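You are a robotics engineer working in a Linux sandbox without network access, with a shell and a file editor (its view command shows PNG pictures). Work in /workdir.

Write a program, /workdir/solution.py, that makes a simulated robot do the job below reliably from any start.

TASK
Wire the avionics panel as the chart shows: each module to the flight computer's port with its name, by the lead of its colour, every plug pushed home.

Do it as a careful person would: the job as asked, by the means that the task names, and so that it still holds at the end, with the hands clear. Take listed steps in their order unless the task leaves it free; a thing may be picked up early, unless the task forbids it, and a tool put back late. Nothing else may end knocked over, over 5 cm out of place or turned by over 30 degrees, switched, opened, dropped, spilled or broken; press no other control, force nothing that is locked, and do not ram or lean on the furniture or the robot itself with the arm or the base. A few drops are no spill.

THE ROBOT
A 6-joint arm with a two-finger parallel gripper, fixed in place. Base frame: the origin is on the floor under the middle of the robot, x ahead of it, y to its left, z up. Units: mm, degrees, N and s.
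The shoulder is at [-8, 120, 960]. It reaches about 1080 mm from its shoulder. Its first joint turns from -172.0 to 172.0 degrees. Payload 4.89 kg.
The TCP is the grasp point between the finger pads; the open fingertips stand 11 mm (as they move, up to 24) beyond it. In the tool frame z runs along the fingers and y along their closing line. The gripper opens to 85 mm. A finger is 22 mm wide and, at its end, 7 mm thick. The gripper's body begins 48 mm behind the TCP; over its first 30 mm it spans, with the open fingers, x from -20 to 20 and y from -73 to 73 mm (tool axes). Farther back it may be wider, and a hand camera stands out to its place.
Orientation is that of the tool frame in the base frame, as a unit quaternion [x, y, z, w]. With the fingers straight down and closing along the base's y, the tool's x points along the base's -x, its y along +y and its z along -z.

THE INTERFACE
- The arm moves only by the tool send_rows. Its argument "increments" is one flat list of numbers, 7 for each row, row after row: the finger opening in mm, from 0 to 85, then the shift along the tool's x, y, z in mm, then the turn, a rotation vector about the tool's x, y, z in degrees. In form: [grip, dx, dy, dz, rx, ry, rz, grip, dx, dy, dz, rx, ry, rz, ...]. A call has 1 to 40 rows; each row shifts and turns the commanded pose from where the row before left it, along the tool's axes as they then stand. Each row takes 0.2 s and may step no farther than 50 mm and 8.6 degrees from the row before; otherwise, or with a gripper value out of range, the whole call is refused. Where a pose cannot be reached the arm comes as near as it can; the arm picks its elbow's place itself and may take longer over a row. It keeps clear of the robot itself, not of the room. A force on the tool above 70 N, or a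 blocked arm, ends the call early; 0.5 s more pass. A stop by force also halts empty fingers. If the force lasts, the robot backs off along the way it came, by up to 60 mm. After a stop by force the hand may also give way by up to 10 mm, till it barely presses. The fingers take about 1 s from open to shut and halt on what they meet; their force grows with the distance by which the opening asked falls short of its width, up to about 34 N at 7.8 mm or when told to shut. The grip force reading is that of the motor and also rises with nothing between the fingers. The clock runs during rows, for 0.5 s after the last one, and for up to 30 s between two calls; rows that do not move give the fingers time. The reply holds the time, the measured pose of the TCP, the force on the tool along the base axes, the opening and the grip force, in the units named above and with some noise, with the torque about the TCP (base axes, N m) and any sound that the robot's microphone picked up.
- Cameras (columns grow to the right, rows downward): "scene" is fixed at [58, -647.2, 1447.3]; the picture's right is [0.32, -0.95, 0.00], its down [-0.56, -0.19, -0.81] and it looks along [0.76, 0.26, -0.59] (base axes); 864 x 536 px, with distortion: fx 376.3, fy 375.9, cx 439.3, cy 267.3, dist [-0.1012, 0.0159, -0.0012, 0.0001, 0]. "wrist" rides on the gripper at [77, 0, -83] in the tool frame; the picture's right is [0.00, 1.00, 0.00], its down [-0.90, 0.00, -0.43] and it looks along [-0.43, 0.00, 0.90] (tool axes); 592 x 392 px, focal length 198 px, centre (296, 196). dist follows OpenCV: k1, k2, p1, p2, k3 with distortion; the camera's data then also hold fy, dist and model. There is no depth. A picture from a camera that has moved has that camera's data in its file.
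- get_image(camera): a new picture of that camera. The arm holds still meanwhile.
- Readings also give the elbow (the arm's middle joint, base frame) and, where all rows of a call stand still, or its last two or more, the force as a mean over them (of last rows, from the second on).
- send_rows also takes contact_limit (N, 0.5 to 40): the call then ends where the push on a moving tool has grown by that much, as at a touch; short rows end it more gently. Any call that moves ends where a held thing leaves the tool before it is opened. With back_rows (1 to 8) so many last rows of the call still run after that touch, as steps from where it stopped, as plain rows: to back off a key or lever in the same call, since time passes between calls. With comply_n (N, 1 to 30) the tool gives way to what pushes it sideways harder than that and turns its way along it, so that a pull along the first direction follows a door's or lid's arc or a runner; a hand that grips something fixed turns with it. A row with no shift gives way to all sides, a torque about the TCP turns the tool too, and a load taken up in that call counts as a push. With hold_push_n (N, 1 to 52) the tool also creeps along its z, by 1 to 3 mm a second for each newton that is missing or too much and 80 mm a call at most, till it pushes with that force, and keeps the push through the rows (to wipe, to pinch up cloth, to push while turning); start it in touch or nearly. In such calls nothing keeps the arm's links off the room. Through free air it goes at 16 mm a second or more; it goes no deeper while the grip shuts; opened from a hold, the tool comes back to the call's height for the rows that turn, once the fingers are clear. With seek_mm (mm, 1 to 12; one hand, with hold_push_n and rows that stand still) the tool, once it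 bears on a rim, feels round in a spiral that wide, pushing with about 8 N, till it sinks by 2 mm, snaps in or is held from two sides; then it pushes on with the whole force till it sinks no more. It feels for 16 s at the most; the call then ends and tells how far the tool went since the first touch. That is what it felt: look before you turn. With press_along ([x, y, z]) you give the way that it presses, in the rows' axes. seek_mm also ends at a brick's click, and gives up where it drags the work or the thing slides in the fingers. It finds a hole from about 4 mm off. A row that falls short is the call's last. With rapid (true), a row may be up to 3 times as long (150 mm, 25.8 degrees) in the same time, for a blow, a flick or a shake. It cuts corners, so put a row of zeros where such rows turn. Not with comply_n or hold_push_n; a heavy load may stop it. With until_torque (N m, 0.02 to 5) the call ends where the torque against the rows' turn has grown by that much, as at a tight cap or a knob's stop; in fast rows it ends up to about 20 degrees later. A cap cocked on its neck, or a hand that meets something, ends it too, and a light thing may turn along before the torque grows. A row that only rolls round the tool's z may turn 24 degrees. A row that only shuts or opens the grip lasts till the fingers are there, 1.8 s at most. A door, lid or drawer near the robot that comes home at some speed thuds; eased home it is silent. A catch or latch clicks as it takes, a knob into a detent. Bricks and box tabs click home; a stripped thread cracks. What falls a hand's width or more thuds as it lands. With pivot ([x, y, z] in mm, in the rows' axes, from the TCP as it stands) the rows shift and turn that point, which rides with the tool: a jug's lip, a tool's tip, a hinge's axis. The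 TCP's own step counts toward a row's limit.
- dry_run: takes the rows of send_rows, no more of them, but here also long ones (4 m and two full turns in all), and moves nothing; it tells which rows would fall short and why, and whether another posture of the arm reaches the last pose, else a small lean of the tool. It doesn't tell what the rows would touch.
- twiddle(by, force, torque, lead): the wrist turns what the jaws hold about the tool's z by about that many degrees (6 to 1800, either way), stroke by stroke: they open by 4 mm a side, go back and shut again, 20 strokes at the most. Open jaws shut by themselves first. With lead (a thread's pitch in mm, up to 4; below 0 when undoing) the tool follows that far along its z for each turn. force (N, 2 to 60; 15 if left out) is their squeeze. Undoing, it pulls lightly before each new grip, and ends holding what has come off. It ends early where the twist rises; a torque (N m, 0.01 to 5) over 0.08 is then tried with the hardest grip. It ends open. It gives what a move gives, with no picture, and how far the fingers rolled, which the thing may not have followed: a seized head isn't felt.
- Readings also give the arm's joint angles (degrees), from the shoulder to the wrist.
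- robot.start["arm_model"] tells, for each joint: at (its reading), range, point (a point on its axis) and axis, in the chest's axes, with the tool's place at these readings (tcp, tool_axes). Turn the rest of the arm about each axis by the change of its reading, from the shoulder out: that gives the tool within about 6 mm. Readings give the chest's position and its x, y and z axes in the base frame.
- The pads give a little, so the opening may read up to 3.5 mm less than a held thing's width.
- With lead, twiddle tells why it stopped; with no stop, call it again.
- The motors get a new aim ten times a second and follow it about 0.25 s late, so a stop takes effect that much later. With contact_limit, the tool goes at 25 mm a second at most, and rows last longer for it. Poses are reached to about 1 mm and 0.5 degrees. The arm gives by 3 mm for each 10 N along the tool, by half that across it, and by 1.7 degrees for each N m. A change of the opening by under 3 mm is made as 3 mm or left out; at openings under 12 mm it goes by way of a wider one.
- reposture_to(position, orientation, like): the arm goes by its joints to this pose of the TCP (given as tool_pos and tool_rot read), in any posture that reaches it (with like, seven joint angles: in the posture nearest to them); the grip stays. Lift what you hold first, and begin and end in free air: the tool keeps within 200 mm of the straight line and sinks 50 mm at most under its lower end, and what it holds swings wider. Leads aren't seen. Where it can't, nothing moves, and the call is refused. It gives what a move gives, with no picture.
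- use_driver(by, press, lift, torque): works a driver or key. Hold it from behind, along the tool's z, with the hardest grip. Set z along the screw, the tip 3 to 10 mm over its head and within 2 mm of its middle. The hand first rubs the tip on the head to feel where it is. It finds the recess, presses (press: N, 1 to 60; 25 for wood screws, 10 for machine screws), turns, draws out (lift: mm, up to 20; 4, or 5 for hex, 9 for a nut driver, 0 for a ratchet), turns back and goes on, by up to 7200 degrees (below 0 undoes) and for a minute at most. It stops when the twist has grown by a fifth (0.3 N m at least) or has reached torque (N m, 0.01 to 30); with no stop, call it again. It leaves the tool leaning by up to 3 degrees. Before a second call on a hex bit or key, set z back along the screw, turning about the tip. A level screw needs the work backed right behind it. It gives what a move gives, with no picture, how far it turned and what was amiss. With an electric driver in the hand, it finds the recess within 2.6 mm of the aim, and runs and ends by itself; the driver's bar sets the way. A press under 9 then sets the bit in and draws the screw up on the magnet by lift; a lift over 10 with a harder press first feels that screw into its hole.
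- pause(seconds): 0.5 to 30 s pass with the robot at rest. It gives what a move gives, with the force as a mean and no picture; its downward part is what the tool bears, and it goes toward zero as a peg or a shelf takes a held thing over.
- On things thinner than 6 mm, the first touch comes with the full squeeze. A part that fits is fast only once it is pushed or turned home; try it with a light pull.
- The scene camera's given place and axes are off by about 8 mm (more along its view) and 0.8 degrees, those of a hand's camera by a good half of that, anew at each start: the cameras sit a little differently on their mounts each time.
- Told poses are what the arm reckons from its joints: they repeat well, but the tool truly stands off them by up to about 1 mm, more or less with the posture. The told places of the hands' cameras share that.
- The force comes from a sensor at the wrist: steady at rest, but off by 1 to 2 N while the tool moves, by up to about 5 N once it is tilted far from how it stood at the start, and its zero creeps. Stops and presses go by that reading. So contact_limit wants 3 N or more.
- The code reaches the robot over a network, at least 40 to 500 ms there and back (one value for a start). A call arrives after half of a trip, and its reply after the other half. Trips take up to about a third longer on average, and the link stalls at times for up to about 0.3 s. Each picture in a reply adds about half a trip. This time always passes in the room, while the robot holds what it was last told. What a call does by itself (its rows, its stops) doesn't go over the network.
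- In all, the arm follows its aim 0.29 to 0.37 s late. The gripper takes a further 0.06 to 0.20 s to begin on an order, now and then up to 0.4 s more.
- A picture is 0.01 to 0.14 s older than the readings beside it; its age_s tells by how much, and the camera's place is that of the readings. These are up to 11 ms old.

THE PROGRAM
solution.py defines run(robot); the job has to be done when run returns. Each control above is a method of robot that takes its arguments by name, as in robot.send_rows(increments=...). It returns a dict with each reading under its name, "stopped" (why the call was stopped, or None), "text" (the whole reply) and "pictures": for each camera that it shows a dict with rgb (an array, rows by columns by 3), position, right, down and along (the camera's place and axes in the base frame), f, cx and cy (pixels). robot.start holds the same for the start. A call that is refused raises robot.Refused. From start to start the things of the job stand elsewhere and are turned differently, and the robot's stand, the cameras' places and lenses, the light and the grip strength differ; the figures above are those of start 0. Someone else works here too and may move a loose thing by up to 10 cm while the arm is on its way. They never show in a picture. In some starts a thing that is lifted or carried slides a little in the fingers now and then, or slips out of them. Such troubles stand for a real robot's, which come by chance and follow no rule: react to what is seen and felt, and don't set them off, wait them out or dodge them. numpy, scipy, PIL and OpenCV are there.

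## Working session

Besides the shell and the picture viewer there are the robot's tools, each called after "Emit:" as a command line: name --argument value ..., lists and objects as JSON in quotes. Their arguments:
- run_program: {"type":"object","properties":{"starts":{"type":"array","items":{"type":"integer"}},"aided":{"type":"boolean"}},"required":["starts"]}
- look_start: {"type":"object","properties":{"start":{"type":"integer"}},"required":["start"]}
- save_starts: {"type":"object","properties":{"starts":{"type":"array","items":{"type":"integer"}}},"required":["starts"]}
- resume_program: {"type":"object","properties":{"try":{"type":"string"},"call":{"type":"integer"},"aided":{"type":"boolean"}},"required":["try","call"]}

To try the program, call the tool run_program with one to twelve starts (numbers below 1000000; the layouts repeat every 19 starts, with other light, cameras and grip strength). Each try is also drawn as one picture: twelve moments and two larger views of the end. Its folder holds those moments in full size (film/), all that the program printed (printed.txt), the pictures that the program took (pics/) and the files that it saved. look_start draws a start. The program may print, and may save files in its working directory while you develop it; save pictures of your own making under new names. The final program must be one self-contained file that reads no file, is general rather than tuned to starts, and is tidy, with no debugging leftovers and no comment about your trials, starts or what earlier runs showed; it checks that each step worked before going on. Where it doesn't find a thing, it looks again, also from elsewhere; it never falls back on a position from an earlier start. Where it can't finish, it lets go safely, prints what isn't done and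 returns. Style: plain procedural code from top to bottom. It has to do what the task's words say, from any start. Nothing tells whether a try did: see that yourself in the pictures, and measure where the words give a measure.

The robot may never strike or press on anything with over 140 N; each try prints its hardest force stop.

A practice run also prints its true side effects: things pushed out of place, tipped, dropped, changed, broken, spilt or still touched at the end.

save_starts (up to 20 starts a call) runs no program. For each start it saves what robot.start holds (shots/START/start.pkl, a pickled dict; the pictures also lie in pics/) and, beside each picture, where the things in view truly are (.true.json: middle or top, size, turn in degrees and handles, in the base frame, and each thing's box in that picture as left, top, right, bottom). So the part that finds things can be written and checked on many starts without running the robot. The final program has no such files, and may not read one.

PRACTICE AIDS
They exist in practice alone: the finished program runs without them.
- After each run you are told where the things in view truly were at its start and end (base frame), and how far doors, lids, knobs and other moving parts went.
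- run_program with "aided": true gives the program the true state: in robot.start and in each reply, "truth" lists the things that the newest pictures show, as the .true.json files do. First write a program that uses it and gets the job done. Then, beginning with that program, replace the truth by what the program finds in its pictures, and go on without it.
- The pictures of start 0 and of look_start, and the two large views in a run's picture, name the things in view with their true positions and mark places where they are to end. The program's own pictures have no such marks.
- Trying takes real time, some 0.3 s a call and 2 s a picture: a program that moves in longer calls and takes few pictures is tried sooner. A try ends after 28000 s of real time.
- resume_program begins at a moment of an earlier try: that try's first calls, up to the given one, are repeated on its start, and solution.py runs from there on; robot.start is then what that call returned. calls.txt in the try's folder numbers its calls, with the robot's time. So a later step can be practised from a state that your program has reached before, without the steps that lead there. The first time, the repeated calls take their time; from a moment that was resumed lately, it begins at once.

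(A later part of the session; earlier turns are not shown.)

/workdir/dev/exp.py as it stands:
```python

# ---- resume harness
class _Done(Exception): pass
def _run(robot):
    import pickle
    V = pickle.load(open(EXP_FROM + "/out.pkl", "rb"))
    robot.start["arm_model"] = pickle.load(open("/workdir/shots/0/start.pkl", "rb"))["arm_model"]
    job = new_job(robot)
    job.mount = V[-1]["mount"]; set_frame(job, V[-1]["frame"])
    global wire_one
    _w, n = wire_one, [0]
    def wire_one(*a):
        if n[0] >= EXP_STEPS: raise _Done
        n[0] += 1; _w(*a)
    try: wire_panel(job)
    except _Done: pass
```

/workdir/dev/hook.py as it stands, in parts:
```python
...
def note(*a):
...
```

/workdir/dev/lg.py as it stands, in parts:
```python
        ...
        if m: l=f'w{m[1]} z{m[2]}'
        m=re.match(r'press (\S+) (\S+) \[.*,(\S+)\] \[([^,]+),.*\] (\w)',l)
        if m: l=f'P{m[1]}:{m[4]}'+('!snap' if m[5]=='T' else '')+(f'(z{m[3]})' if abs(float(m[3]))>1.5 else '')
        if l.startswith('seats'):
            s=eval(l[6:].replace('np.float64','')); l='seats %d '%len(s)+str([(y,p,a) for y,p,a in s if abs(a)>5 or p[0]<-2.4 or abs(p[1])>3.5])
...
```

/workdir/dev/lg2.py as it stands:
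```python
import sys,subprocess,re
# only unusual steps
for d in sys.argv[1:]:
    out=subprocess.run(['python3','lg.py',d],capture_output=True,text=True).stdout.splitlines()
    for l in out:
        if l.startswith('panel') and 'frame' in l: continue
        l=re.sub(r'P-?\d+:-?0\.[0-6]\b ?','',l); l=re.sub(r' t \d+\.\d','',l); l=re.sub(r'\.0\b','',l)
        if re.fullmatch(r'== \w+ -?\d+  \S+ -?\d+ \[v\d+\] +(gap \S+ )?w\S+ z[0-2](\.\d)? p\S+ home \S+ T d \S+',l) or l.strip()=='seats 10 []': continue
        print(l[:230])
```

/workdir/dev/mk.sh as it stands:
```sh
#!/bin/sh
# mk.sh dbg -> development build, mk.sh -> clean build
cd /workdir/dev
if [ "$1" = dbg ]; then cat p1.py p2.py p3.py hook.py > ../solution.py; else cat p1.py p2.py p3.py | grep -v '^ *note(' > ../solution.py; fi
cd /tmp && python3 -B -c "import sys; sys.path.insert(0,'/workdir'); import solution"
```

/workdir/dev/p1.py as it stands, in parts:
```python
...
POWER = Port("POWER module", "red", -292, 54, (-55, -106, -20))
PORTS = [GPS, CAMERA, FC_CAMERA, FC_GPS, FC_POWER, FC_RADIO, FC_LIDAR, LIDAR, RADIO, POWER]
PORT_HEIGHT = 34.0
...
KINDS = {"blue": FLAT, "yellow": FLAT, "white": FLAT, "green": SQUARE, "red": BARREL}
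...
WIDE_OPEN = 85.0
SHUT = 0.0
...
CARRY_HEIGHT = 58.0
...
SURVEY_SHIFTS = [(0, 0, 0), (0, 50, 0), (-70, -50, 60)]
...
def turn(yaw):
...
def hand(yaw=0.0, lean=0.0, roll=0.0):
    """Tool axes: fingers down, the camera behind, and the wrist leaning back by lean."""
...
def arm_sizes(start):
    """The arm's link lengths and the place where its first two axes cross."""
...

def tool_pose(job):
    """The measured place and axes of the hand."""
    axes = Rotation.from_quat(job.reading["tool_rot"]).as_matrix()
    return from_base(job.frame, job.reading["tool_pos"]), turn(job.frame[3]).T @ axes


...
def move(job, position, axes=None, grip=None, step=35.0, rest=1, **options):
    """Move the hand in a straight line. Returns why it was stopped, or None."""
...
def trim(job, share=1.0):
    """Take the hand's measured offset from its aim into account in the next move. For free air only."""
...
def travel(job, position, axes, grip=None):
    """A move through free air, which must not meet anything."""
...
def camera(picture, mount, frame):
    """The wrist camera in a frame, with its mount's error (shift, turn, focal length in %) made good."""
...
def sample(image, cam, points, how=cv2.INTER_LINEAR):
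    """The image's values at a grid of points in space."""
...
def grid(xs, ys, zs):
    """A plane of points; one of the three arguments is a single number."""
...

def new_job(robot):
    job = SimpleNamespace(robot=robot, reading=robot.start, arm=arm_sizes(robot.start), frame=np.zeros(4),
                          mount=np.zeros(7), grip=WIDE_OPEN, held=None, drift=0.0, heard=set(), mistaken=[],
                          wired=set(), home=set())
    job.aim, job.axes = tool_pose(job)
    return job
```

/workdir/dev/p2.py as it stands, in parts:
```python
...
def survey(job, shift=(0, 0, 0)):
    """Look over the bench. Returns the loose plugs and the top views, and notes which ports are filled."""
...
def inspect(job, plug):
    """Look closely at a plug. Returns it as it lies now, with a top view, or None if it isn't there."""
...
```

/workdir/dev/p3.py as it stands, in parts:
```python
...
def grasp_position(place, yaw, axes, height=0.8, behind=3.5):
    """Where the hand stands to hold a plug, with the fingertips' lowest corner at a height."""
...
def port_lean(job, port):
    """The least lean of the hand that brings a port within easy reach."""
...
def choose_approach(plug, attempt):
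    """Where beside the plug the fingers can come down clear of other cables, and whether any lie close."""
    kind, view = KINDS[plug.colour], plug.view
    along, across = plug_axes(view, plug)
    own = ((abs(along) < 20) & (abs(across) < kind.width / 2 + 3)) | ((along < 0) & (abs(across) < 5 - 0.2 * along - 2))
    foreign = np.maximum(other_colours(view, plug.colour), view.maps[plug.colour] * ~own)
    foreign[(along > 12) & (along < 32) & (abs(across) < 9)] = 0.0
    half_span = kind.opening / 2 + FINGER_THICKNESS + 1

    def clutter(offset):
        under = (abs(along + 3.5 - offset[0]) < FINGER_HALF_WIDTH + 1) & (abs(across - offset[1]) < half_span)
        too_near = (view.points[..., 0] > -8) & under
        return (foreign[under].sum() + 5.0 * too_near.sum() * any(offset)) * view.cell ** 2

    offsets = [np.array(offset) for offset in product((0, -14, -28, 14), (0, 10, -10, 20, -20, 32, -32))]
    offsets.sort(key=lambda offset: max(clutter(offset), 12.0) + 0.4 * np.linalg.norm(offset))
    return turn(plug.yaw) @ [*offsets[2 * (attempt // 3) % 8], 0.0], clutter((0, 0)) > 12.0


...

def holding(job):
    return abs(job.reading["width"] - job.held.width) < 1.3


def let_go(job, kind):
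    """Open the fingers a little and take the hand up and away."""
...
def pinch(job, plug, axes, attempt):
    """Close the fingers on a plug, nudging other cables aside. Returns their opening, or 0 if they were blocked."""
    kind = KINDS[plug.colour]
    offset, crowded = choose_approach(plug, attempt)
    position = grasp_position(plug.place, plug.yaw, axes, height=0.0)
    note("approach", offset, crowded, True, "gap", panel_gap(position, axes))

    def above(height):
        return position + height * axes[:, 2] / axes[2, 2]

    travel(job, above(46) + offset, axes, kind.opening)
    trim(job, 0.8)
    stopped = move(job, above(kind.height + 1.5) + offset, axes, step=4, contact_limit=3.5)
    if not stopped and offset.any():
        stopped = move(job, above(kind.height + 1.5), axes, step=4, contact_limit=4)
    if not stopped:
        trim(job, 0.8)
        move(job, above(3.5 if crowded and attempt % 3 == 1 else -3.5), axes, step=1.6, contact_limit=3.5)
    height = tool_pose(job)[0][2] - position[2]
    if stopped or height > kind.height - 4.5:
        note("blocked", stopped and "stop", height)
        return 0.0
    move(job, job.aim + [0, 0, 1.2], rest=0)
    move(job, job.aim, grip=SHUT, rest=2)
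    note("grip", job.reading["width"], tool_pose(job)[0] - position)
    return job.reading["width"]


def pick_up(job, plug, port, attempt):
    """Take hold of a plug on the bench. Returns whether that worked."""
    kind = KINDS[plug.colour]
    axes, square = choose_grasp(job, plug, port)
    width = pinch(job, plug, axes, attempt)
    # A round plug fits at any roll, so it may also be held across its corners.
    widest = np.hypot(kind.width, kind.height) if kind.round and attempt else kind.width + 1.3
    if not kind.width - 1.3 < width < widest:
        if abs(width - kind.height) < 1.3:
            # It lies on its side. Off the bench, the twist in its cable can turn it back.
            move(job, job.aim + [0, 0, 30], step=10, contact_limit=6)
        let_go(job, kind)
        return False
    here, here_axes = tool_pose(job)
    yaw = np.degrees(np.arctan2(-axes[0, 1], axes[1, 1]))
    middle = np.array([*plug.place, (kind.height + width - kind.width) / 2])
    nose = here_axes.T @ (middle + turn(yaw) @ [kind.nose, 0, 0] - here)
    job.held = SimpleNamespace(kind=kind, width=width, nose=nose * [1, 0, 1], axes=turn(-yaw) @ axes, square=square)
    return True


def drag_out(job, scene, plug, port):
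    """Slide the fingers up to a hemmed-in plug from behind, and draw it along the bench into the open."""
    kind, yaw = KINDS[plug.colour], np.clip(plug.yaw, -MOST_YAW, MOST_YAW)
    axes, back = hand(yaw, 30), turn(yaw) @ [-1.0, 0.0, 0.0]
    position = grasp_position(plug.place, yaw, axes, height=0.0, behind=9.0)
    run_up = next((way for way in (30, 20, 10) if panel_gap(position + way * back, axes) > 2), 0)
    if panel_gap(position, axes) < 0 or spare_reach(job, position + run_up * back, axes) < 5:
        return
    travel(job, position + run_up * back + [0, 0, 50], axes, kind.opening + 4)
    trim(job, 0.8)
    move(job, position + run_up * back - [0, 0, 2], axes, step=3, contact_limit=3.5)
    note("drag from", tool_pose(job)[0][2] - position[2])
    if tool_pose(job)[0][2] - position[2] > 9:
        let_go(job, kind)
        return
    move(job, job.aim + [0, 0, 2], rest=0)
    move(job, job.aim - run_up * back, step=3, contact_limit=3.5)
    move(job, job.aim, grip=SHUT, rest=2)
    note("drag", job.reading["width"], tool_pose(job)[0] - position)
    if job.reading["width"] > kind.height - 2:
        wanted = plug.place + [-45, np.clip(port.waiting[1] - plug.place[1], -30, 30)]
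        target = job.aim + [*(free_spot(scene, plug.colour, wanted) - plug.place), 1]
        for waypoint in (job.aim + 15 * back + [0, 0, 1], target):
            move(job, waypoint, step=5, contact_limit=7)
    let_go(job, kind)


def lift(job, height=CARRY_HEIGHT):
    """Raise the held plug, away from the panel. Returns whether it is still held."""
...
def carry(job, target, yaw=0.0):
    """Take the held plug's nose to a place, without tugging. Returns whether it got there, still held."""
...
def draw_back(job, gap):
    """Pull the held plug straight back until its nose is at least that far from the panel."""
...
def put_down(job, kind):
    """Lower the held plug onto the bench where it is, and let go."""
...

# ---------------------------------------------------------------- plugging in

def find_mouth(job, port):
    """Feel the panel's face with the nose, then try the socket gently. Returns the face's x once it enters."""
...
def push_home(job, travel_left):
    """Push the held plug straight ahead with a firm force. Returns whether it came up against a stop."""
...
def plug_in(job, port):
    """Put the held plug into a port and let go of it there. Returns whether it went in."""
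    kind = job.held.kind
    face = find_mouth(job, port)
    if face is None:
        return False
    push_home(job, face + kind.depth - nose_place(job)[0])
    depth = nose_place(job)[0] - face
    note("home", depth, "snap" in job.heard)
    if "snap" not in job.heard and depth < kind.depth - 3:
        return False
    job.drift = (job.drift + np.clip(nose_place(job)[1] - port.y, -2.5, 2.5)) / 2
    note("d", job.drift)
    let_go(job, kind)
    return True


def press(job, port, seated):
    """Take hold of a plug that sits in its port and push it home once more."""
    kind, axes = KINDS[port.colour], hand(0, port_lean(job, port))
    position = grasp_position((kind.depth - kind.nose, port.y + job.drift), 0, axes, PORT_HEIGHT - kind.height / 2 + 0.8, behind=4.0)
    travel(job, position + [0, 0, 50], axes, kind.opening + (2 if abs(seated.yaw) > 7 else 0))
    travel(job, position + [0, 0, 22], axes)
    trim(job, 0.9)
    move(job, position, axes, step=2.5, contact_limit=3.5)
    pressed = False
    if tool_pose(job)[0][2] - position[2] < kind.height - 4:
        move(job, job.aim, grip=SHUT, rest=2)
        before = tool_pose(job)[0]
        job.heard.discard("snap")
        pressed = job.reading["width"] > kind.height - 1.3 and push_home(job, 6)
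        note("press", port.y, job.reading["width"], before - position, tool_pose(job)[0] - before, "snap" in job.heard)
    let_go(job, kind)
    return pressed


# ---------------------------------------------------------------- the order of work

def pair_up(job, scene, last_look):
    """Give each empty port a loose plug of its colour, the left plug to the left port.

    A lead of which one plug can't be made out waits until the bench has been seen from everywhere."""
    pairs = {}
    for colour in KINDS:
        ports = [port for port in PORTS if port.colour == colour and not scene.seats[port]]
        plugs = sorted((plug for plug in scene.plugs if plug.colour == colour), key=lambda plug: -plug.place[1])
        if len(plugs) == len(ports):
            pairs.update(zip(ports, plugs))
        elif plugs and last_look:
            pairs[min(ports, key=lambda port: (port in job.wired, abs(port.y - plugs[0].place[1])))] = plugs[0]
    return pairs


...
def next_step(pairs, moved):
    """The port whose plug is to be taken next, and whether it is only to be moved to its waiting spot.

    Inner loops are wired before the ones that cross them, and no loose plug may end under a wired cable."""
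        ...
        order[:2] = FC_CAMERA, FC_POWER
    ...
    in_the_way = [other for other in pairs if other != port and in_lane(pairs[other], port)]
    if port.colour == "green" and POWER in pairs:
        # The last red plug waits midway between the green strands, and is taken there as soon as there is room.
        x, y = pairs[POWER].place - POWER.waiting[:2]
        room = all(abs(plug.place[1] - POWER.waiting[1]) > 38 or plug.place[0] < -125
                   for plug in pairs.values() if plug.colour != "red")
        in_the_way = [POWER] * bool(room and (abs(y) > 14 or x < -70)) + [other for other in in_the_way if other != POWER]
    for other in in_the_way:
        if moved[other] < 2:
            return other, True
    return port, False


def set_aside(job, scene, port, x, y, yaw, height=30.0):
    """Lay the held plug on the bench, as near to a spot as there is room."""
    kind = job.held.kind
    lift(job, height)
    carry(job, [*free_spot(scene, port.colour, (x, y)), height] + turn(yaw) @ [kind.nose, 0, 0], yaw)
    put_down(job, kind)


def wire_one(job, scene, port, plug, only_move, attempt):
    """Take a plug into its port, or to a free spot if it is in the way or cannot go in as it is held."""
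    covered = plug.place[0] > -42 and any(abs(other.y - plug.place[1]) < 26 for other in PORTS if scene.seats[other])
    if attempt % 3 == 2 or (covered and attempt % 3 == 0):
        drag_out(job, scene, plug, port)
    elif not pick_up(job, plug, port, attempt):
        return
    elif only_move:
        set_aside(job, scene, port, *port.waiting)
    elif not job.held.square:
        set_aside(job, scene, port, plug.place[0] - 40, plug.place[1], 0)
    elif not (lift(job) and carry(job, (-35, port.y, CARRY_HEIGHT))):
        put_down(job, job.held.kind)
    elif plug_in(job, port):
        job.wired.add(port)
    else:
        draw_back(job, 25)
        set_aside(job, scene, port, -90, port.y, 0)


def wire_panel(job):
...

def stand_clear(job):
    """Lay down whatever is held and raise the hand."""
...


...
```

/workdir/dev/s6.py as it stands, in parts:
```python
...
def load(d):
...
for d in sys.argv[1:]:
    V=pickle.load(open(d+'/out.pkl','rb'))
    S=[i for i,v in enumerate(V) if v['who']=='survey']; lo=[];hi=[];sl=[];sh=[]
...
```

```bash
cd /workdir/dev && python3 lg2.py ../runs/026_start*; python3 v1.py ../runs/026_start89
```

```text
# ../runs/026_start81
== red -292 move [-81,-89] 20 [v26]  w12.7 z1.8
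seats 10 [(-72, [-2, -3], -6)] P-140:0.9 
# ../runs/026_start86
== red -292 move [-51,-62] -10 [v26]  w12.8 z2.1
# ../runs/026_start87
== blue 36  [-149,142] -10 [v17] approach [1.7,9.8,0] T T w17.2 z6 p1.5>4.8 home 8.9 T d 0.2
== red -292 move [-59,-73] -10 [v29] approach [-6.2,-19,0] T T w12.7 z2.5
seats 10 [(-72, [-2.8, -1.5], -8)] P36:0.8 P-72:1.2 
seats 10 [(-72, [-2.8, -2.2], -6)]
# ../runs/026_start88
== yellow 140 move [-89,66] 30 [v11]  w16.7 z2.2
== blue 36  [-71,158] -10 [v20]  w17.3 z6.1 p1.8>5.1 home 9 T d 0.1
seats 10 [(-72, [-2.8, -2.2], -2)]
# ../runs/026_start89
== red -292 move [-23,-58] 10 [v29] drag from 14.4
== red -292 move [-25,-56] 0 [v32] approach [-0.7,10,0] T T gap 3.7 blocked stop 34.1
== red -292  [-23,-51] 10 [v44] drag from 16.2
== red -292  [-25,-60] -10 [v47] approach [-14,-0.5,0] T T gap 5.3 blocked stop 39
== red -292  [-27,-60] -10 [v50] drag from 15.3
== red -292  [-27,-60] -10 [v53] drag from 14.5
== red -292  [-29,-60] -10 [v56] approach [-28.7,19,0] T T gap 5.3 blocked stop 13.8
== red -292  [-25,-53] 10 [v59] drag from 15.7
== red -292  [-29,-60] 0 [v62] drag from 13.5
== red -292  [-27,-53] -150 [v65] approach [-15.1,31.5,0] T T gap 5.8 blocked stop 33
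== red -292  [-27,-53] -150 [v69] drag from 15.4
== blind [-292] [v73]
== red -292  [-23,-51] 10 [v75] drag from 0.8 drag 4 [-13.1,-2.7,3.7]
== blind [-292] [v78]
== white -36  [-15,-37] -130 [v80] not there
== white -36  [-17,-74] -140 [v86] not there
== blind [-292,-36] [v92]
seats 9 [(36, [-2, 3], 6), (-36, [-2.8, -8.2], 16), (-72, [-2, 0], -20), (-140, [-2.8, -2.2], -4)] !heard: pop (z5) P-72:2.9 
seats 8 [(-72, [-2, -3.8], 0), (-140, [-2, -3], -6), (36, [-1.3, 3], 6)] 
seats 8 [(-72, [-2, -3.8], 0), (36, [-1.3, 3], 6)]
# ../runs/026_start91
== yellow 140  [-57,126] 0 [v17]  w17.3 z1.4 p1.8>3.3 home 6.9 F d 0.7
== green -72  [-71,-183] 0 [v26]  w16.1 z1.8 p3.3>5 home 6.1 F
seats 10 [(-72, [-2.8, -2.2], -4)] P140:3.1!snap 
seats 10 [(-72, [-2.8, -2.2], -4)]
# ../runs/026_start92
== red -292 move [-75,-67] -10 [v26]  w13.3 z2.2
== green -140  [-127,-199] 0 [v32] approach [0,10,0] T T w16 z6 p1.8>9.1 home 13 T d -1
== white -36  [-21,-259] -50 [v35] gap 2.6 blocked None 7.3
== white -36  [-21,-259] -50 [v38] gap 2.6 blocked None 7.7
== white -36  [-21,-259] -50 [v41] drag from 0.7 drag 16.8 [0.9,-0.8,2.3]
== white -36  [-67,-227] -50 [v44] approach [-7.2,-6.9,0] F T w16.8 z2 p0.9>6.6 home 8.9 T d -1.1
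== red -292  [-71,-102] 170 [v50] approach [16.7,4,0] T T w12.8 z2.1 p2.6>7.1 home 8.9 T d -1
seats 10 [(-72, [-2.8, -2.2], -4), (-292, [-0.5, 0], -6)] P-292:0.9
seats 10 [(-72, [-2.8, -2.2], -4)]
# ../runs/026_start96
== green -140  [-117,-125] -10 [v29] approach [11.8,-21.4,0] T T blocked None 13.8
== red -292  [-27,-113] 0 [v41]  blocked stop 34.2
== red -292  [-27,-113] 0 [v44]  blocked stop 33.7
== red -292  [-27,-113] 0 [v47] drag from 0.9 drag 12.8 [-0.4,0.6,3.1]
== red -292  [-47,-95] 20 [v50] approach [3.4,-9.4,0] F T w12.8 z2.7 p0.5>5 home 9.4 T d 0.1
seats 10 [(-72, [-2.8, -1.5], -4)] P-140:0.7 
seats 10 [(-72, [-2.8, -2.2], -4)]
```

View /tmp/m1.png

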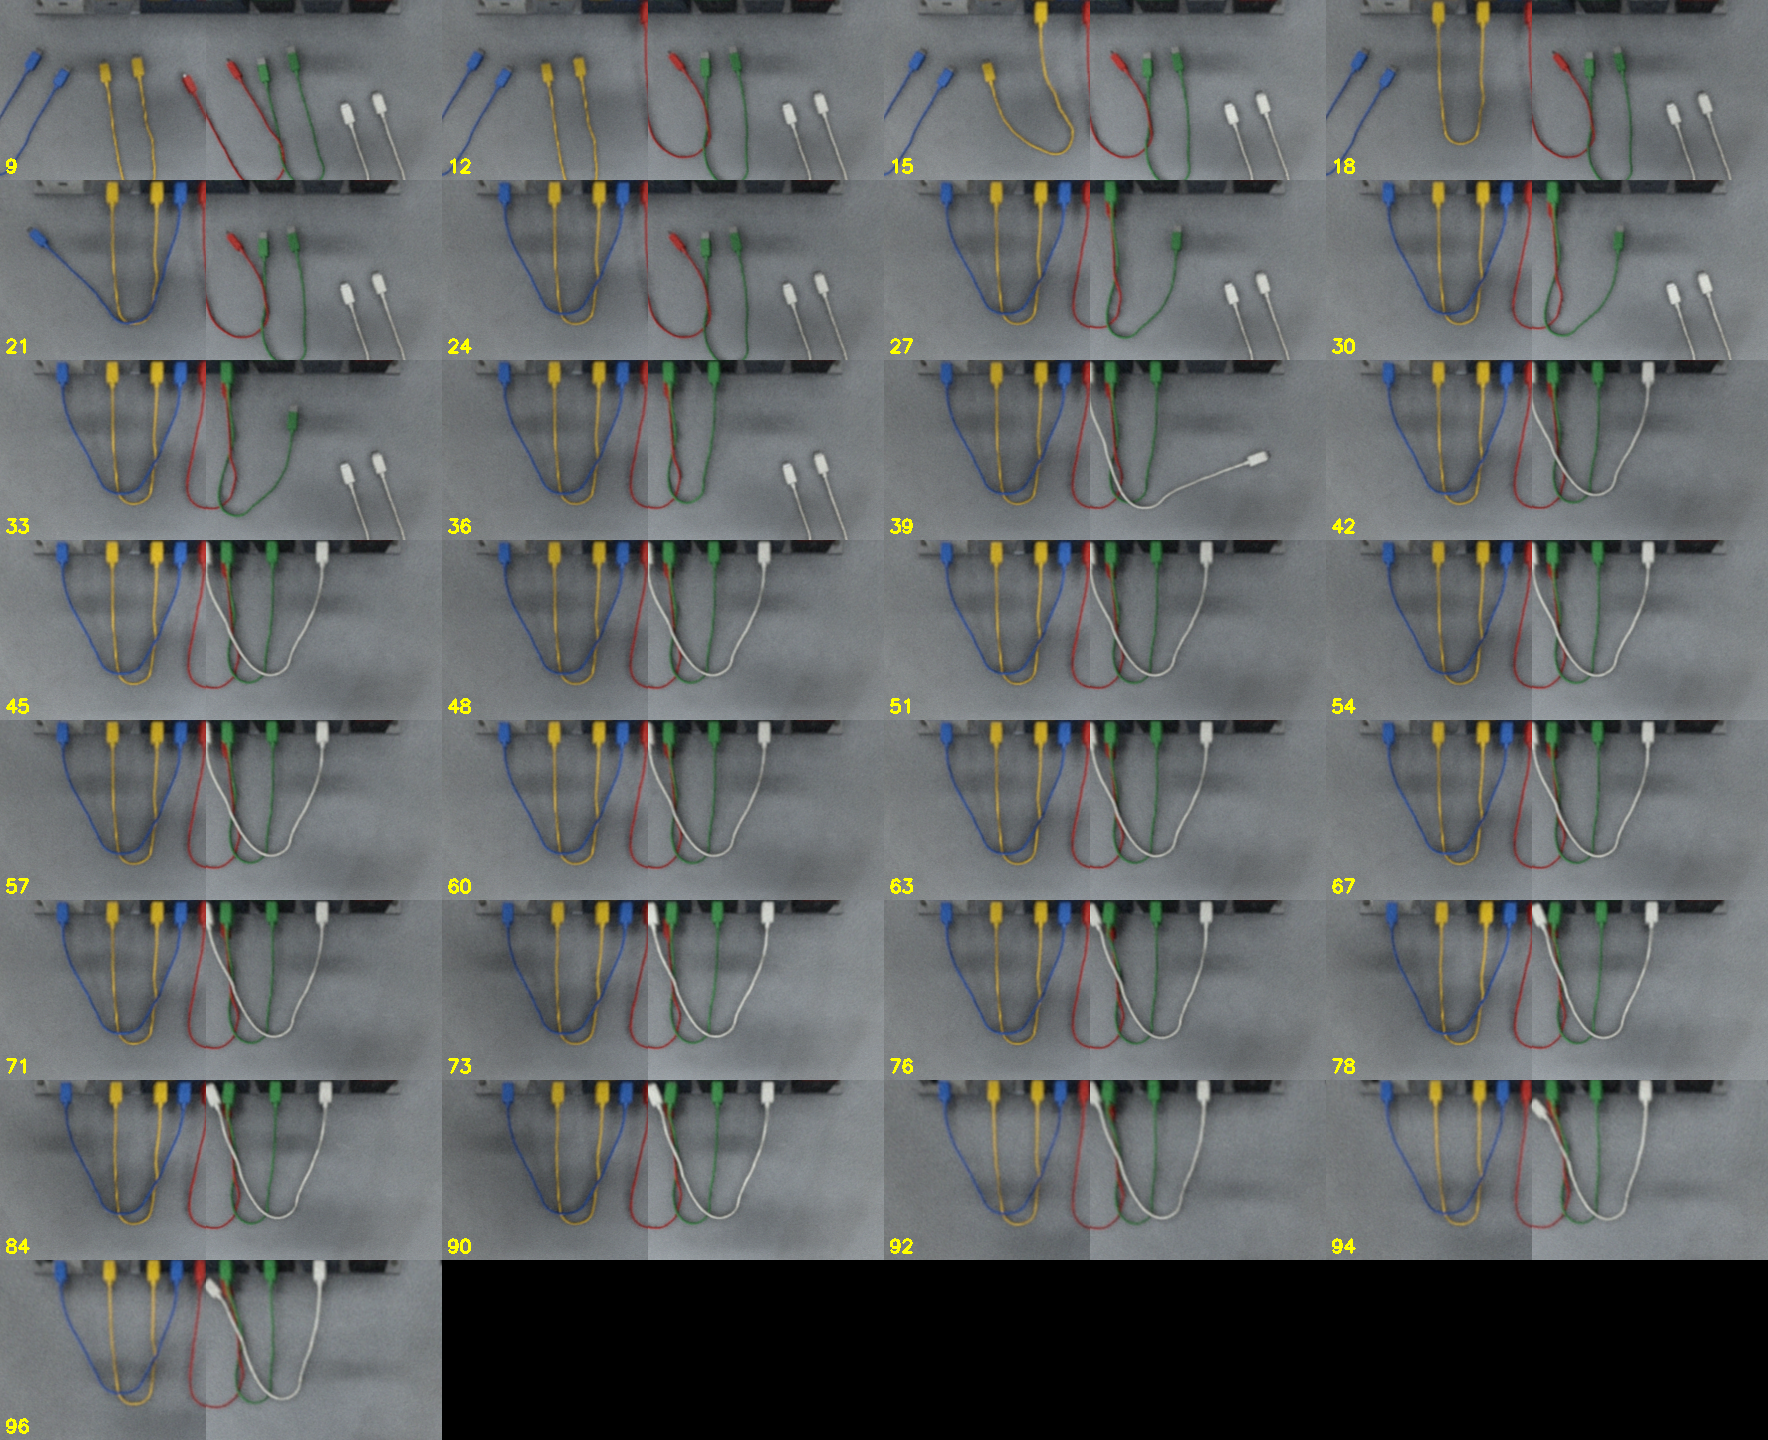

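```bash
cd /workdir/dev && cat lay.py; cat > first.py <<'P'
import pickle,sys,numpy as np,cv2,glob
exec(open('p1.py').read())
L={}
for d in sorted(glob.glob('../runs/02[056]_*')+glob.glob('../runs/013_start62')):
    L[int(d.split('start')[1])%19]=d
ims=[];c=1.7
for k in sorted(L):
    V=pickle.load(open(L[k]+'/out.pkl','rb')); S=[i for i,v in enumerate(V) if v['who']=='survey']
    a,b=S[10:12]
    if V[a]['reading']['tool_pos'][1]<V[b]['reading']['tool_pos'][1]: a,b=b,a
    parts=[]
    for i,ys in ((a,np.arange(100,30,-c)),(b,np.arange(30,-420,-c))):
        v=V[i]; cam=camera(v['picture'],v['mount'],v['frame'])
        parts.append(sample(v['picture']['rgb'],cam,grid(np.arange(25,-280,-c),ys,5.),cv2.INTER_CUBIC))
    im=np.hstack(parts)[...,::-1].copy(); cv2.putText(im,str(k),(5,im.shape[0]-8),0,.6,(0,255,255),2)
    t=np.linspace(0,np.pi,40); pts=np.c_[(100-(-146+146*np.cos(t)))/c,(25+30+140*np.sin(t))/c].astype(np.int32)
    cv2.polylines(im,[pts],False,(255,0,255),1); ims.append(cv2.resize(im,None,fx=1.25,fy=1.25))
while len(ims)%5: ims.append(ims[0]*0)
cv2.imwrite('/tmp/m1.png',np.vstack([np.hstack(ims[i:i+5]) for i in range(0,len(ims),5)]))
P
python3 first.py
```

```text
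import pickle,json,numpy as np,cv2
from p1 import *
ims=[];FR={}
for s in range(19):
    st=pickle.load(open(f'../shots/{s}/start.pkl','rb')); p=dict(st['pictures']['scene'])
    T=json.load(open(f'../shots/{s}/pics/000_scene.true.json'))['things']
    K=np.array([[p['f'],0,p['cx']],[0,p.get('fy',p['f']),p['cy']],[0,0,1]]); D=np.array(p.get('dist',[0]*5),float)
    K2=K.copy(); K2[1,1]=p['f']
    p['rgb']=cv2.undistort(p['rgb'],K,D,None,K2)
    P=[t for t in T if 'plug' in t['name']]
    b=np.array([[(t['box'][0]+t['box'][2])/2,(t['box'][1]+t['box'][3])/2] for t in P])
    b=cv2.undistortPoints(b[:,None],K,D,None,K2)[:,0]
    off=np.median(b-project(camera(p,np.zeros(7),np.zeros(4)),[t['centre'] for t in P]),0)
    p['cx']+=off[0]; p['cy']+=off[1]
    maps=colour_maps(balanced(p)); cam=camera(p,np.zeros(7),np.zeros(4))
    xs,ys=np.arange(700,1000,2.),np.arange(-60,260,2.)
    sc=0
    for _,n,y,w,_ in PORTS:
        if n in maps:
            for x,z,d in LABEL_ROWS:
                for dy in (-w/3,0,w/3): sc=sc+sample(maps[n],cam,grid(xs+x,ys+y+dy,740+z))
    i,j=np.unravel_index(sc.argmax(),sc.shape); fr=np.array([xs[i],ys[j],740,0]); FR[s]=fr
    cam=camera(p,np.zeros(7),fr); c=1.7
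    im=sample(p['rgb'],cam,grid(np.arange(20,-420,-c),np.arange(330,-430,-c),3.),cv2.INTER_CUBIC)[...,::-1].copy()
    for _,n,y,w,_ in PORTS: cv2.circle(im,(int((330-y)/c),int(20/c)),3,dict(red=(0,0,255),green=(0,200,0),blue=(255,0,0),yellow=(0,255,255),white=(255,255,255))[n],-1)
    cv2.putText(im,str(s),(5,im.shape[0]-8),0,.7,(0,255,255),2); ims.append(im)
    print(s,fr[:2],' '.join(f"{t['name'][0]}({t['centre'][0]-fr[0]:.0f},{t['centre'][1]-fr[1]:.0f},{t['yaw']+90:.0f})" for t in sorted(P,key=lambda t:-t['centre'][1])))
ims.append(ims[0]*0)
cv2.imwrite('/tmp/m1.png',np.vstack([np.hstack(ims[i:i+4]) for i in range(0,20,4)]))
```

View /tmp/m1.png

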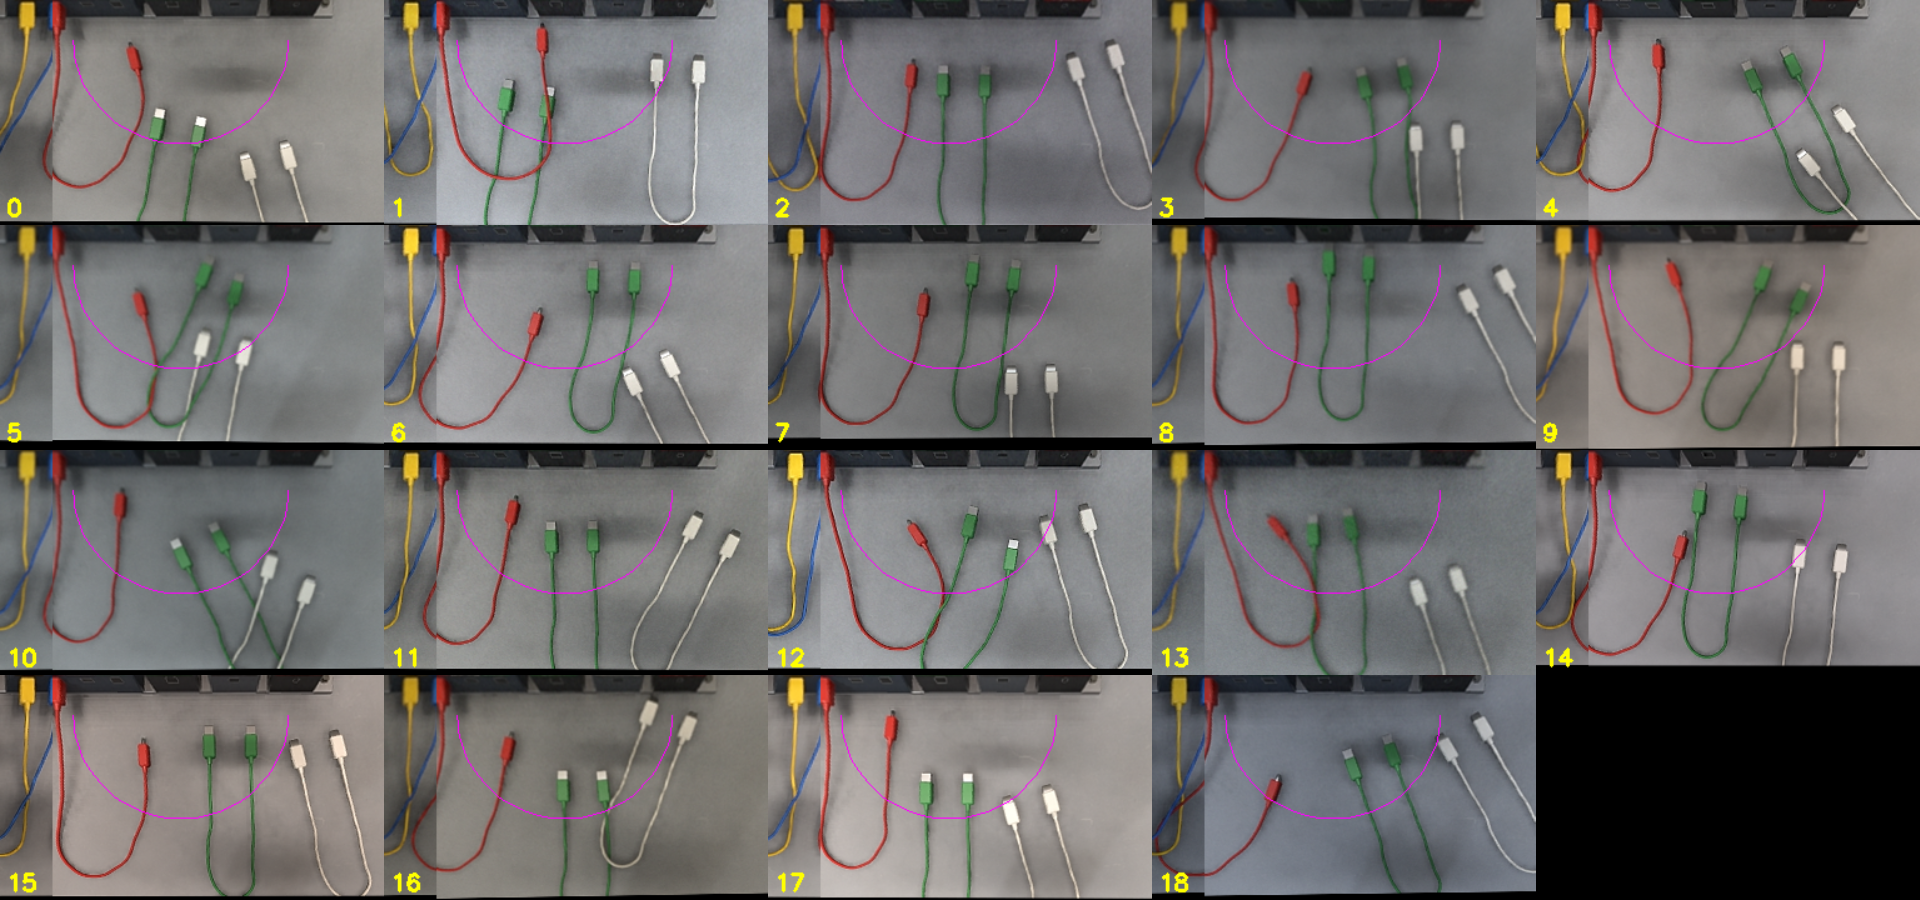

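```bash
cd /workdir/dev && grep -v "^approach\|^press" ../runs/026_start91/log.txt | cut -c1-170 | head -64; grep -c . ../runs/026_start91/calls.txt; grep "^press" ../runs/026_start91/log.txt
```

```text
panel 62 [880.8, 88.3, 742.0, -0.5] [v2]
frame [879.5, 87.1, 739.7, 0.0] [-0.4, -3.4, 2.6, -0.0, -0.2, -0.1, -0.0] [v9]
== red 0  [-89.0, -8.0] 0 t 37.9 filled 0 [v11]
grip 12.7 [0.2, -0.1, 1.7] [v12]
probe 3.2 (0, 0) err [-0.2, 0.6] got [5.5, 0.7, -0.1] False [v12]
home 9.5 True [v12]
d 0.4 [v12]
== yellow 72  [-51.0, 72.0] 10 t 90.4 filled 1 [v14]
grip 16.8 [-0.2, -0.2, 1.7] [v15]
probe 1.8 (0, 0) err [-0.5, 0.9] got [7.1, 0.2, -0.2] False [v15]
home 9.2 True [v15]
d 0.5 [v15]
== yellow 140  [-57.0, 126.0] 0 t 141.9 filled 2 [v17]
grip 17.3 [-0.7, 0.2, 1.4] [v18]
probe 1.8 (0, 0) err [-0.1, -0.2] got [3.3, 0.3, 0.7] False [v18]
home 6.9 False [v18]
d 0.7 [v18]
== blue 36  [-81.0, 190.0] -20 t 192.7 filled 3 [v20]
grip 17.3 [-0.6, 0.4, 1.5] [v21]
probe 2.1 (0, 0) err [0.3, 0.2] got [5.1, 0.3, 0.2] False [v21]
home 9.1 True [v21]
d 0.8 [v21]
== blue 216  [-55.0, 238.0] 30 t 250.0 filled 4 [v23]
grip 17.3 [-0.2, 0.5, 1.7] [v24]
probe 1.5 (0, 0) err [-0.1, 0.2] got [5.3, -0.1, 0.1] False [v24]
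home 9.5 True [v24]
d 0.9 [v24]
== green -72  [-71.0, -183.0] 0 t 303.1 filled 5 [v26]
grip 16.1 [0.0, -0.0, 1.8] [v27]
probe 3.3 (0, 0) err [0.2, 0.0] got [5.0, -0.0, -1.9] False [v27]
home 6.1 False [v27]
== green -72  [-91.0, -61.0] 10 t 367.9 filled 5 [v29]
grip 16.1 [0.2, -0.2, 1.6] [v30]
probe 1.5 (0, 0) err [0.1, 0.3] got [9.0, -0.2, -0.1] False [v30]
home 13.1 True [v30]
d 0.8 [v30]
== green -140  [-69.0, -235.0] -30 t 420.5 filled 6 [v32]
grip 16.1 [-0.0, 0.5, 1.6] [v33]
probe 2.2 (0, 0) err [0.3, -0.3] got [11.0, 0.0, 0.4] False [v33]
home 13.0 True [v33]
d 0.7 [v33]
== white -36  [-85.0, -303.0] 10 t 476.6 filled 7 [v35]
grip 16.8 [0.4, 0.2, 1.6] [v36]
probe 1.5 (0, 0) err [0.0, 0.1] got [7.3, -0.1, -0.1] False [v36]
home 9.4 True [v36]
d 0.8 [v36]
== white -216  [-75.0, -333.0] -60 t 540.3 filled 8 [v38]
grip 16.8 [0.3, -0.8, 1.7] [v39]
probe 2.7 (0, 0) err [-0.2, 0.2] got [6.4, -0.1, -0.1] False [v39]
home 9.0 True [v39]
d 0.8 [v39]
== red -292  [-79.0, -97.0] 0 t 594.9 filled 9 [v41]
grip 12.7 [-0.3, -0.3, 1.9] [v42]
probe 4.5 (0, 0) err [-0.7, -0.1] got [5.3, -0.0, -0.1] False [v42]
home 9.4 True [v42]
d 0.7 [v42]
seats [(-72, [-2.8, -2.2], np.float64(-4.0)), (-140, [-2.0, -0.8], np.float64(0.0)), (-216, [-1.3, 0.8], np.float64(0.0)), (-292, [-0.5, 0.8], np.float64(0.0)), (216, [-1
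seats [(-72, [-2.8, -2.2], np.float64(-4.0)), (-140, [-2.0, -0.8], np.float64(0.0)), (-216, [-1.3, 0.0], np.float64(0.0)), (-292, [-0.5, 0.0], np.float64(-2.0)), (216, [-
387
press 216 16.8 [0.0, 0.2, -0.1] [0.2, -0.0, 0.2] False [v44]
press 140 16.8 [-0.2, 0.0, -0.0] [3.1, -0.1, 0.4] True [v44]
press 72 16.8 [-0.1, 0.0, 0.9] [0.2, -0.0, 0.1] False [v44]
press 36 16.8 [0.8, 0.3, -0.1] [0.3, -0.1, 0.2] False [v44]
press 0 12.7 [0.3, -0.3, -0.2] [0.2, 0.1, 0.2] False [v44]
press -36 16.8 [-0.2, 0.0, -0.1] [0.3, 0.1, 0.3] False [v44]
press -72 16.1 [0.7, 0.1, 0.4] [0.1, 0.1, 0.1] False [v44]
press -140 16.1 [0.2, -0.2, 0.7] [0.2, -0.0, 0.2] False [v44]
press -216 16.8 [0.4, 0.2, -0.1] [0.1, 0.1, 0.2] False [v44]
press -292 12.7 [-0.1, -0.3, 0.3] [0.2, 0.1, 0.2] False [v44]
```

```bash
cd /workdir/dev && python3 - <<'P'
s=open('p3.py').read()

# hold bookkeeping
old=s[s.index('    here, here_axes = tool_pose(job)\n    yaw = np.degrees(np.arctan2(-axes[0, 1]'):s.index('def drag_out')]
s=s.replace(old,'''    record_hold(job, kind, [*plug.place, (kind.height + width - kind.width) / 2], axes, square)
    return True


''')
s=s.replace('def holding(job):','''def record_hold(job, kind, middle, axes, square):
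    """Note how the plug just gripped, whose middle is at a known place, sits in the hand."""
    here, here_axes = tool_pose(job)
    yaw = np.degrees(np.arctan2(-axes[0, 1], axes[1, 1]))
    nose = here_axes.T @ (middle + turn(yaw) @ [kind.nose, 0, 0] - here)
    job.held = SimpleNamespace(kind=kind, width=job.reading["width"], nose=nose * [1, 0, 1], axes=turn(-yaw) @ axes,
                               square=square)


def holding(job):''')

old=s[s.index('def press('):s.index('# ---------------------------------------------------------------- the order of work')]
new='''def hold_seated(job, port, seated):
    """Close the fingers on a plug that sits in its port. Returns whether they hold it."""
    kind, axes = KINDS[port.colour], hand(0, port_lean(job, port))
    place = (kind.depth - kind.nose, port.y + job.drift)
    position = grasp_position(place, 0, axes, PORT_HEIGHT - kind.height / 2 + 0.8, behind=4.0)
    travel(job, position + [0, 0, 50], axes, kind.opening + (2 if abs(seated.yaw) > 7 else 0))
    travel(job, position + [0, 0, 22], axes)
    trim(job, 0.9)
    move(job, position, axes, step=2.5, contact_limit=3.5)
    if tool_pose(job)[0][2] - position[2] > kind.height - 4:
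        return False
    move(job, job.aim, grip=SHUT, rest=2)
    note("hold", port.y, job.reading["width"], tool_pose(job)[0] - position)
    return job.reading["width"] > kind.height - 1.3


def press(job, port, seated):
    """Push a plug that sits in its port once more. It is home if it has snapped in and now goes no farther."""
    job.heard.discard("snap")
    if hold_seated(job, port, seated):
        before = tool_pose(job)[0]
        firm = push_home(job, 6)
        note("press", port.y, tool_pose(job)[0] - before, "snap" in job.heard)
        if "snap" in job.heard:
            job.snapped.add(port)
        if firm and port in job.snapped:
            job.home.add(port)
    let_go(job, KINDS[port.colour])


def unplug(job, scene, port):
    """Pull a plug out of its port and lay it on the bench."""
    kind = KINDS[port.colour]
    note("unplug", port.y)
    if not hold_seated(job, port, scene.seats[port]):
        let_go(job, kind)
        return
    record_hold(job, kind, [kind.depth - kind.nose, port.y, PORT_HEIGHT], job.axes, True)
    job.snapped.discard(port)
    draw_back(job, 25)
    set_aside(job, scene, port, -110, port.y, 0)


'''
s=s.replace(old,new)

# set_aside moves up to the picking section
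old=s[s.index('def set_aside('):s.index('def wire_one(')]
s=s.replace(old,'')
s=s.replace('# ---------------------------------------------------------------- plugging in',old+'# ---------------------------------------------------------------- plugging in')

s=s.replace('''    if "snap" not in job.heard and depth < kind.depth - 3:
        return False
''','''    if "snap" in job.heard:
        job.snapped.add(port)
    elif depth < kind.depth - 3:
        return False
''')
s=s.replace("(port in job.wired, abs","(port in job.snapped, abs")

old=s[s.index('    if port.colour == "green" and POWER in pairs:'):s.index('def stand_clear(')]
new='''    if port.colour == "green" and POWER in pairs:
        # The last red plug waits midway between the green strands. If there is no room for it, it is wired now.
        x, y = pairs[POWER].place - POWER.waiting[:2]
        room = all(abs(plug.place[1] - POWER.waiting[1]) > 38 or plug.place[0] < -125
                   for plug in pairs.values() if plug.colour != "red")
        if abs(y) > 22 and not room:
            return POWER, False
        astray = abs(y) > 14 or not -70 < x < 15
        in_the_way = [POWER] * bool(room and astray) + [other for other in in_the_way if other != POWER]
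    for other in in_the_way:
        if moved[other] < 2:
            return other, True
    return port, False


def ports_above(scene, plug, depth, width):
    """The filled ports whose plugs or cables hang over a loose plug near the panel, the nearest first."""
    ports = [port for port in PORTS if scene.seats[port] and plug.place[0] > -depth and abs(port.y - plug.place[1]) < width]
    return sorted(ports, key=lambda port: abs(port.y - plug.place[1]))


def take(job, scene, port, plug, failures):
    """Try for a hold on a loose plug, by other means after each failure. Returns whether it is held."""
    if failures % 4 == 3 and ports_above(scene, plug, 100, 32):
        for other in ports_above(scene, plug, 100, 32):
            unplug(job, scene, other)
        job.uncovered = port
    elif failures % 4 == 2 or (failures == 0 and ports_above(scene, plug, 42, 32)):
        drag_out(job, scene, plug, port)
    else:
        return pick_up(job, plug, port, failures)
    return False


def deliver(job, scene, port, plug):
    """Put the held plug into its port, or on a free spot if it cannot go in as it is held."""
    if not job.held.square:
        set_aside(job, scene, port, plug.place[0] - 40, plug.place[1], 0)
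    elif not (lift(job) and carry(job, (-35, port.y, CARRY_HEIGHT))):
        note("carry failed", job.reading["width"])
        put_down(job, job.held.kind)
    elif not plug_in(job, port):
        note("not in", job.reading["width"])
        draw_back(job, 25)
        set_aside(job, scene, port, -90, port.y, 0)


def work_on(job, scene, pairs):
    """Do the next step with one of the loose plugs."""
    port, only_move = (job.uncovered, False) if job.uncovered in pairs else next_step(pairs, job.moved)
    note("==", port.colour, port.y, "move" if only_move else "", pairs[port].place, round(pairs[port].yaw), "t", job.reading["clock"], "filled", sum(map(bool, scene.seats.values())))
    plug = inspect(job, pairs[port])
    if plug is None:
        note("not there")
        job.mistaken.append(pairs[port])
        return
    job.home, job.mistaken, job.looks = set(), [], 0
    job.tries[port] += 1
    if not take(job, scene, port, plug, job.failures[port]):
        job.failures[port] += 1
        return
    job.failures[port], job.uncovered = 0, None
    if only_move:
        job.moved[port] += 1
        set_aside(job, scene, port, *port.waiting)
    else:
        deliver(job, scene, port, plug)


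def press_all(job, scene):
    """Press the plugs not yet felt to be home, and take out one that stays jammed. Returns whether any was due."""
    due = [port for port in PORTS if scene.seats[port] and port not in job.home and job.presses[port] < 5]
    for port in due:
        job.presses[port] += 1
        if job.presses[port] == 3 and port not in job.snapped:
            unplug(job, scene, port)
        else:
            press(job, port, scene.seats[port])
    return bool(due)


def wire_panel(job):
    """Work until every port is seen to hold its plug, and each has been felt to be home since the last disturbance."""
    for _ in range(60):
        scene = survey(job, SURVEY_SHIFTS[job.looks])
        last_look = job.looks == len(SURVEY_SHIFTS) - 1
        job.home = {port for port in job.home if scene.seats[port] and "pop" not in job.heard}
        job.heard.clear()
        pairs = {port: plug for port, plug in pair_up(job, scene, last_look).items() if job.tries[port] < 12}
        if pairs:
            work_on(job, scene, pairs)
        elif not all(scene.seats.values()) and not last_look:
            note("== blind", [p.y for p, s in scene.seats.items() if not s], "t", job.reading["clock"])
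            job.mistaken, job.looks = [], job.looks + 1
        else:
            note("seats", [(p.y, np.round(s.place, 1).tolist(), s.yaw) for p, s in scene.seats.items() if s])
            if not press_all(job, scene):
                return


'''
s=s.replace(old,new)
s=s.replace("offsets[2 * (attempt // 3) % 8]","offsets[2 * (attempt // 4)  % 6]".replace("  "," ")).replace("attempt % 3 == 1","attempt % 4 == 1")
open('p3.py','w').write(s)

s=open('p1.py').read()
old=s[s.index('def new_job'):]
new='''def new_job(robot):
    """All that is known about the job so far."""
    job = SimpleNamespace(
        robot=robot, reading=robot.start, arm=arm_sizes(robot.start), grip=WIDE_OPEN,
        frame=np.zeros(4),  # the panel frame: its origin and yaw in the base frame
        mount=np.zeros(7),  # the error of the wrist camera's given place
        drift=0.0,  # how far to the left of their reckoned places the sockets have been felt
        held=None,  # how the plug in the hand sits there
        heard=set(),  # the sounds since the last survey
        looks=0,  # which place the next survey is made from
        mistaken=[],  # what looked like plugs from afar and not from close by
        uncovered=None,  # the port whose plug has just been freed from under others
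        snapped=set(), home=set(),  # the ports whose plugs were heard to go in, and then felt to be home
        tries=Counter(), failures=Counter(), moved=Counter(), presses=Counter())
    job.aim, job.axes = tool_pose(job)
    return job
'''
open('p1.py','w').write(s.replace(old,new))
s=open('exp.py').read().replace('wire_one','work_on'); open('exp.py','w').write(s)
s=open('lg.py').read()
old=s[s.index("        m=re.match(r'press"):s.index("        if l.startswith('seats')")]
new='''        m=re.match(r'hold (\\S+) (\\S+) \\[.*,(\\S+)\\]',l)
        if m: l=f'(hold {m[1]} w{m[2]} z{m[3]})' if abs(float(m[3]))>1.5 else ''
        m=re.match(r'press (\\S+) .*\\[([^,]+),[^\\[]*\\] (\\w)$',l)
        if m: l=f'P{m[1]}:{m[2]}'+('!snap' if m[3]=='T' else '')
        if not l: continue
'''
open('lg.py','w').write(s.replace(old,new))
P
grep -n "attempt" p3.py; sh mk.sh dbg; grep -n "get_image" ../runs/026_start89/calls.txt | sed -n '25,31p'
```

```text
39:def choose_approach(plug, attempt):
55:    return turn(plug.yaw) @ [*offsets[2 * (attempt // 4) % 6], 0.0], clutter((0, 0)) > 12.0
91:def pinch(job, plug, axes, attempt):
94:    offset, crowded = choose_approach(plug, attempt)
108:        move(job, above(3.5 if crowded and attempt % 4 == 1 else -3.5), axes, step=1.6, contact_limit=3.5)
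119:def pick_up(job, plug, port, attempt):
123:    width = pinch(job, plug, axes, attempt)
125:    widest = np.hypot(kind.width, kind.height) if kind.round and attempt else kind.width + 1.3
145:145 297.7 s get_image
147:147 302.1 s get_image
149:149 308.1 s get_image
170:170 349.2 s get_image
172:172 353.3 s get_image
174:174 360.1 s get_image
181:181 372.2 s get_image
```

```bash
cd /workdir/dev && python3 - <<'P'
s=open('p3.py').read()
old=s[s.index('def take('):s.index('def deliver(')]
new='''def take(job, scene, port, plug):
    """Try for a hold on a loose plug, by other means after each failure. Returns whether it is held."""
    failures = job.failures[port]
    job.failures[port] += 1
    if failures >= 4 and ports_above(scene, plug, 100, 32):
        for other in ports_above(scene, plug, 100, 32):
            unplug(job, scene, other)
        job.failures[port], job.uncovered = 0, port
    elif failures % 4 == 2 or (failures == 0 and ports_above(scene, plug, 42, 32)):
        drag_out(job, scene, plug, port)
    elif pick_up(job, plug, port, failures):
        job.failures[port], job.uncovered = 0, None
    return job.held is not None


'''
s=s.replace(old,new)
s=s.replace('''    if not take(job, scene, port, plug, job.failures[port]):
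        job.failures[port] += 1
        return
    job.failures[port], job.uncovered = 0, None
''','''    if not take(job, scene, port, plug):
        return
''')
s=s.replace("job.tries[port] < 12","job.tries[port] < 14")
s=s.replace('''    kind = job.held.kind
    face = find_mouth(job, port)
''','''    kind = job.held.kind
    job.snapped.discard(port)
    face = find_mouth(job, port)
''')
s=s.replace('''    job.snapped.discard(port)
    draw_back(job, 25)
    set_aside(job, scene, port, -110''','''    draw_back(job, 25)
    set_aside(job, scene, port, -110''')
open('p3.py','w').write(s)
P
sed -n '165,172p' ../runs/026_start89/calls.txt; sh mkexp.sh 026_start89 16
```

```text
165 342.4 s send_rows
166 344.5 s send_rows
167 345.7 s send_rows
168 346.9 s send_rows
169 349.1 s send_rows
170 349.2 s get_image
171 353.2 s send_rows
172 353.3 s get_image
```

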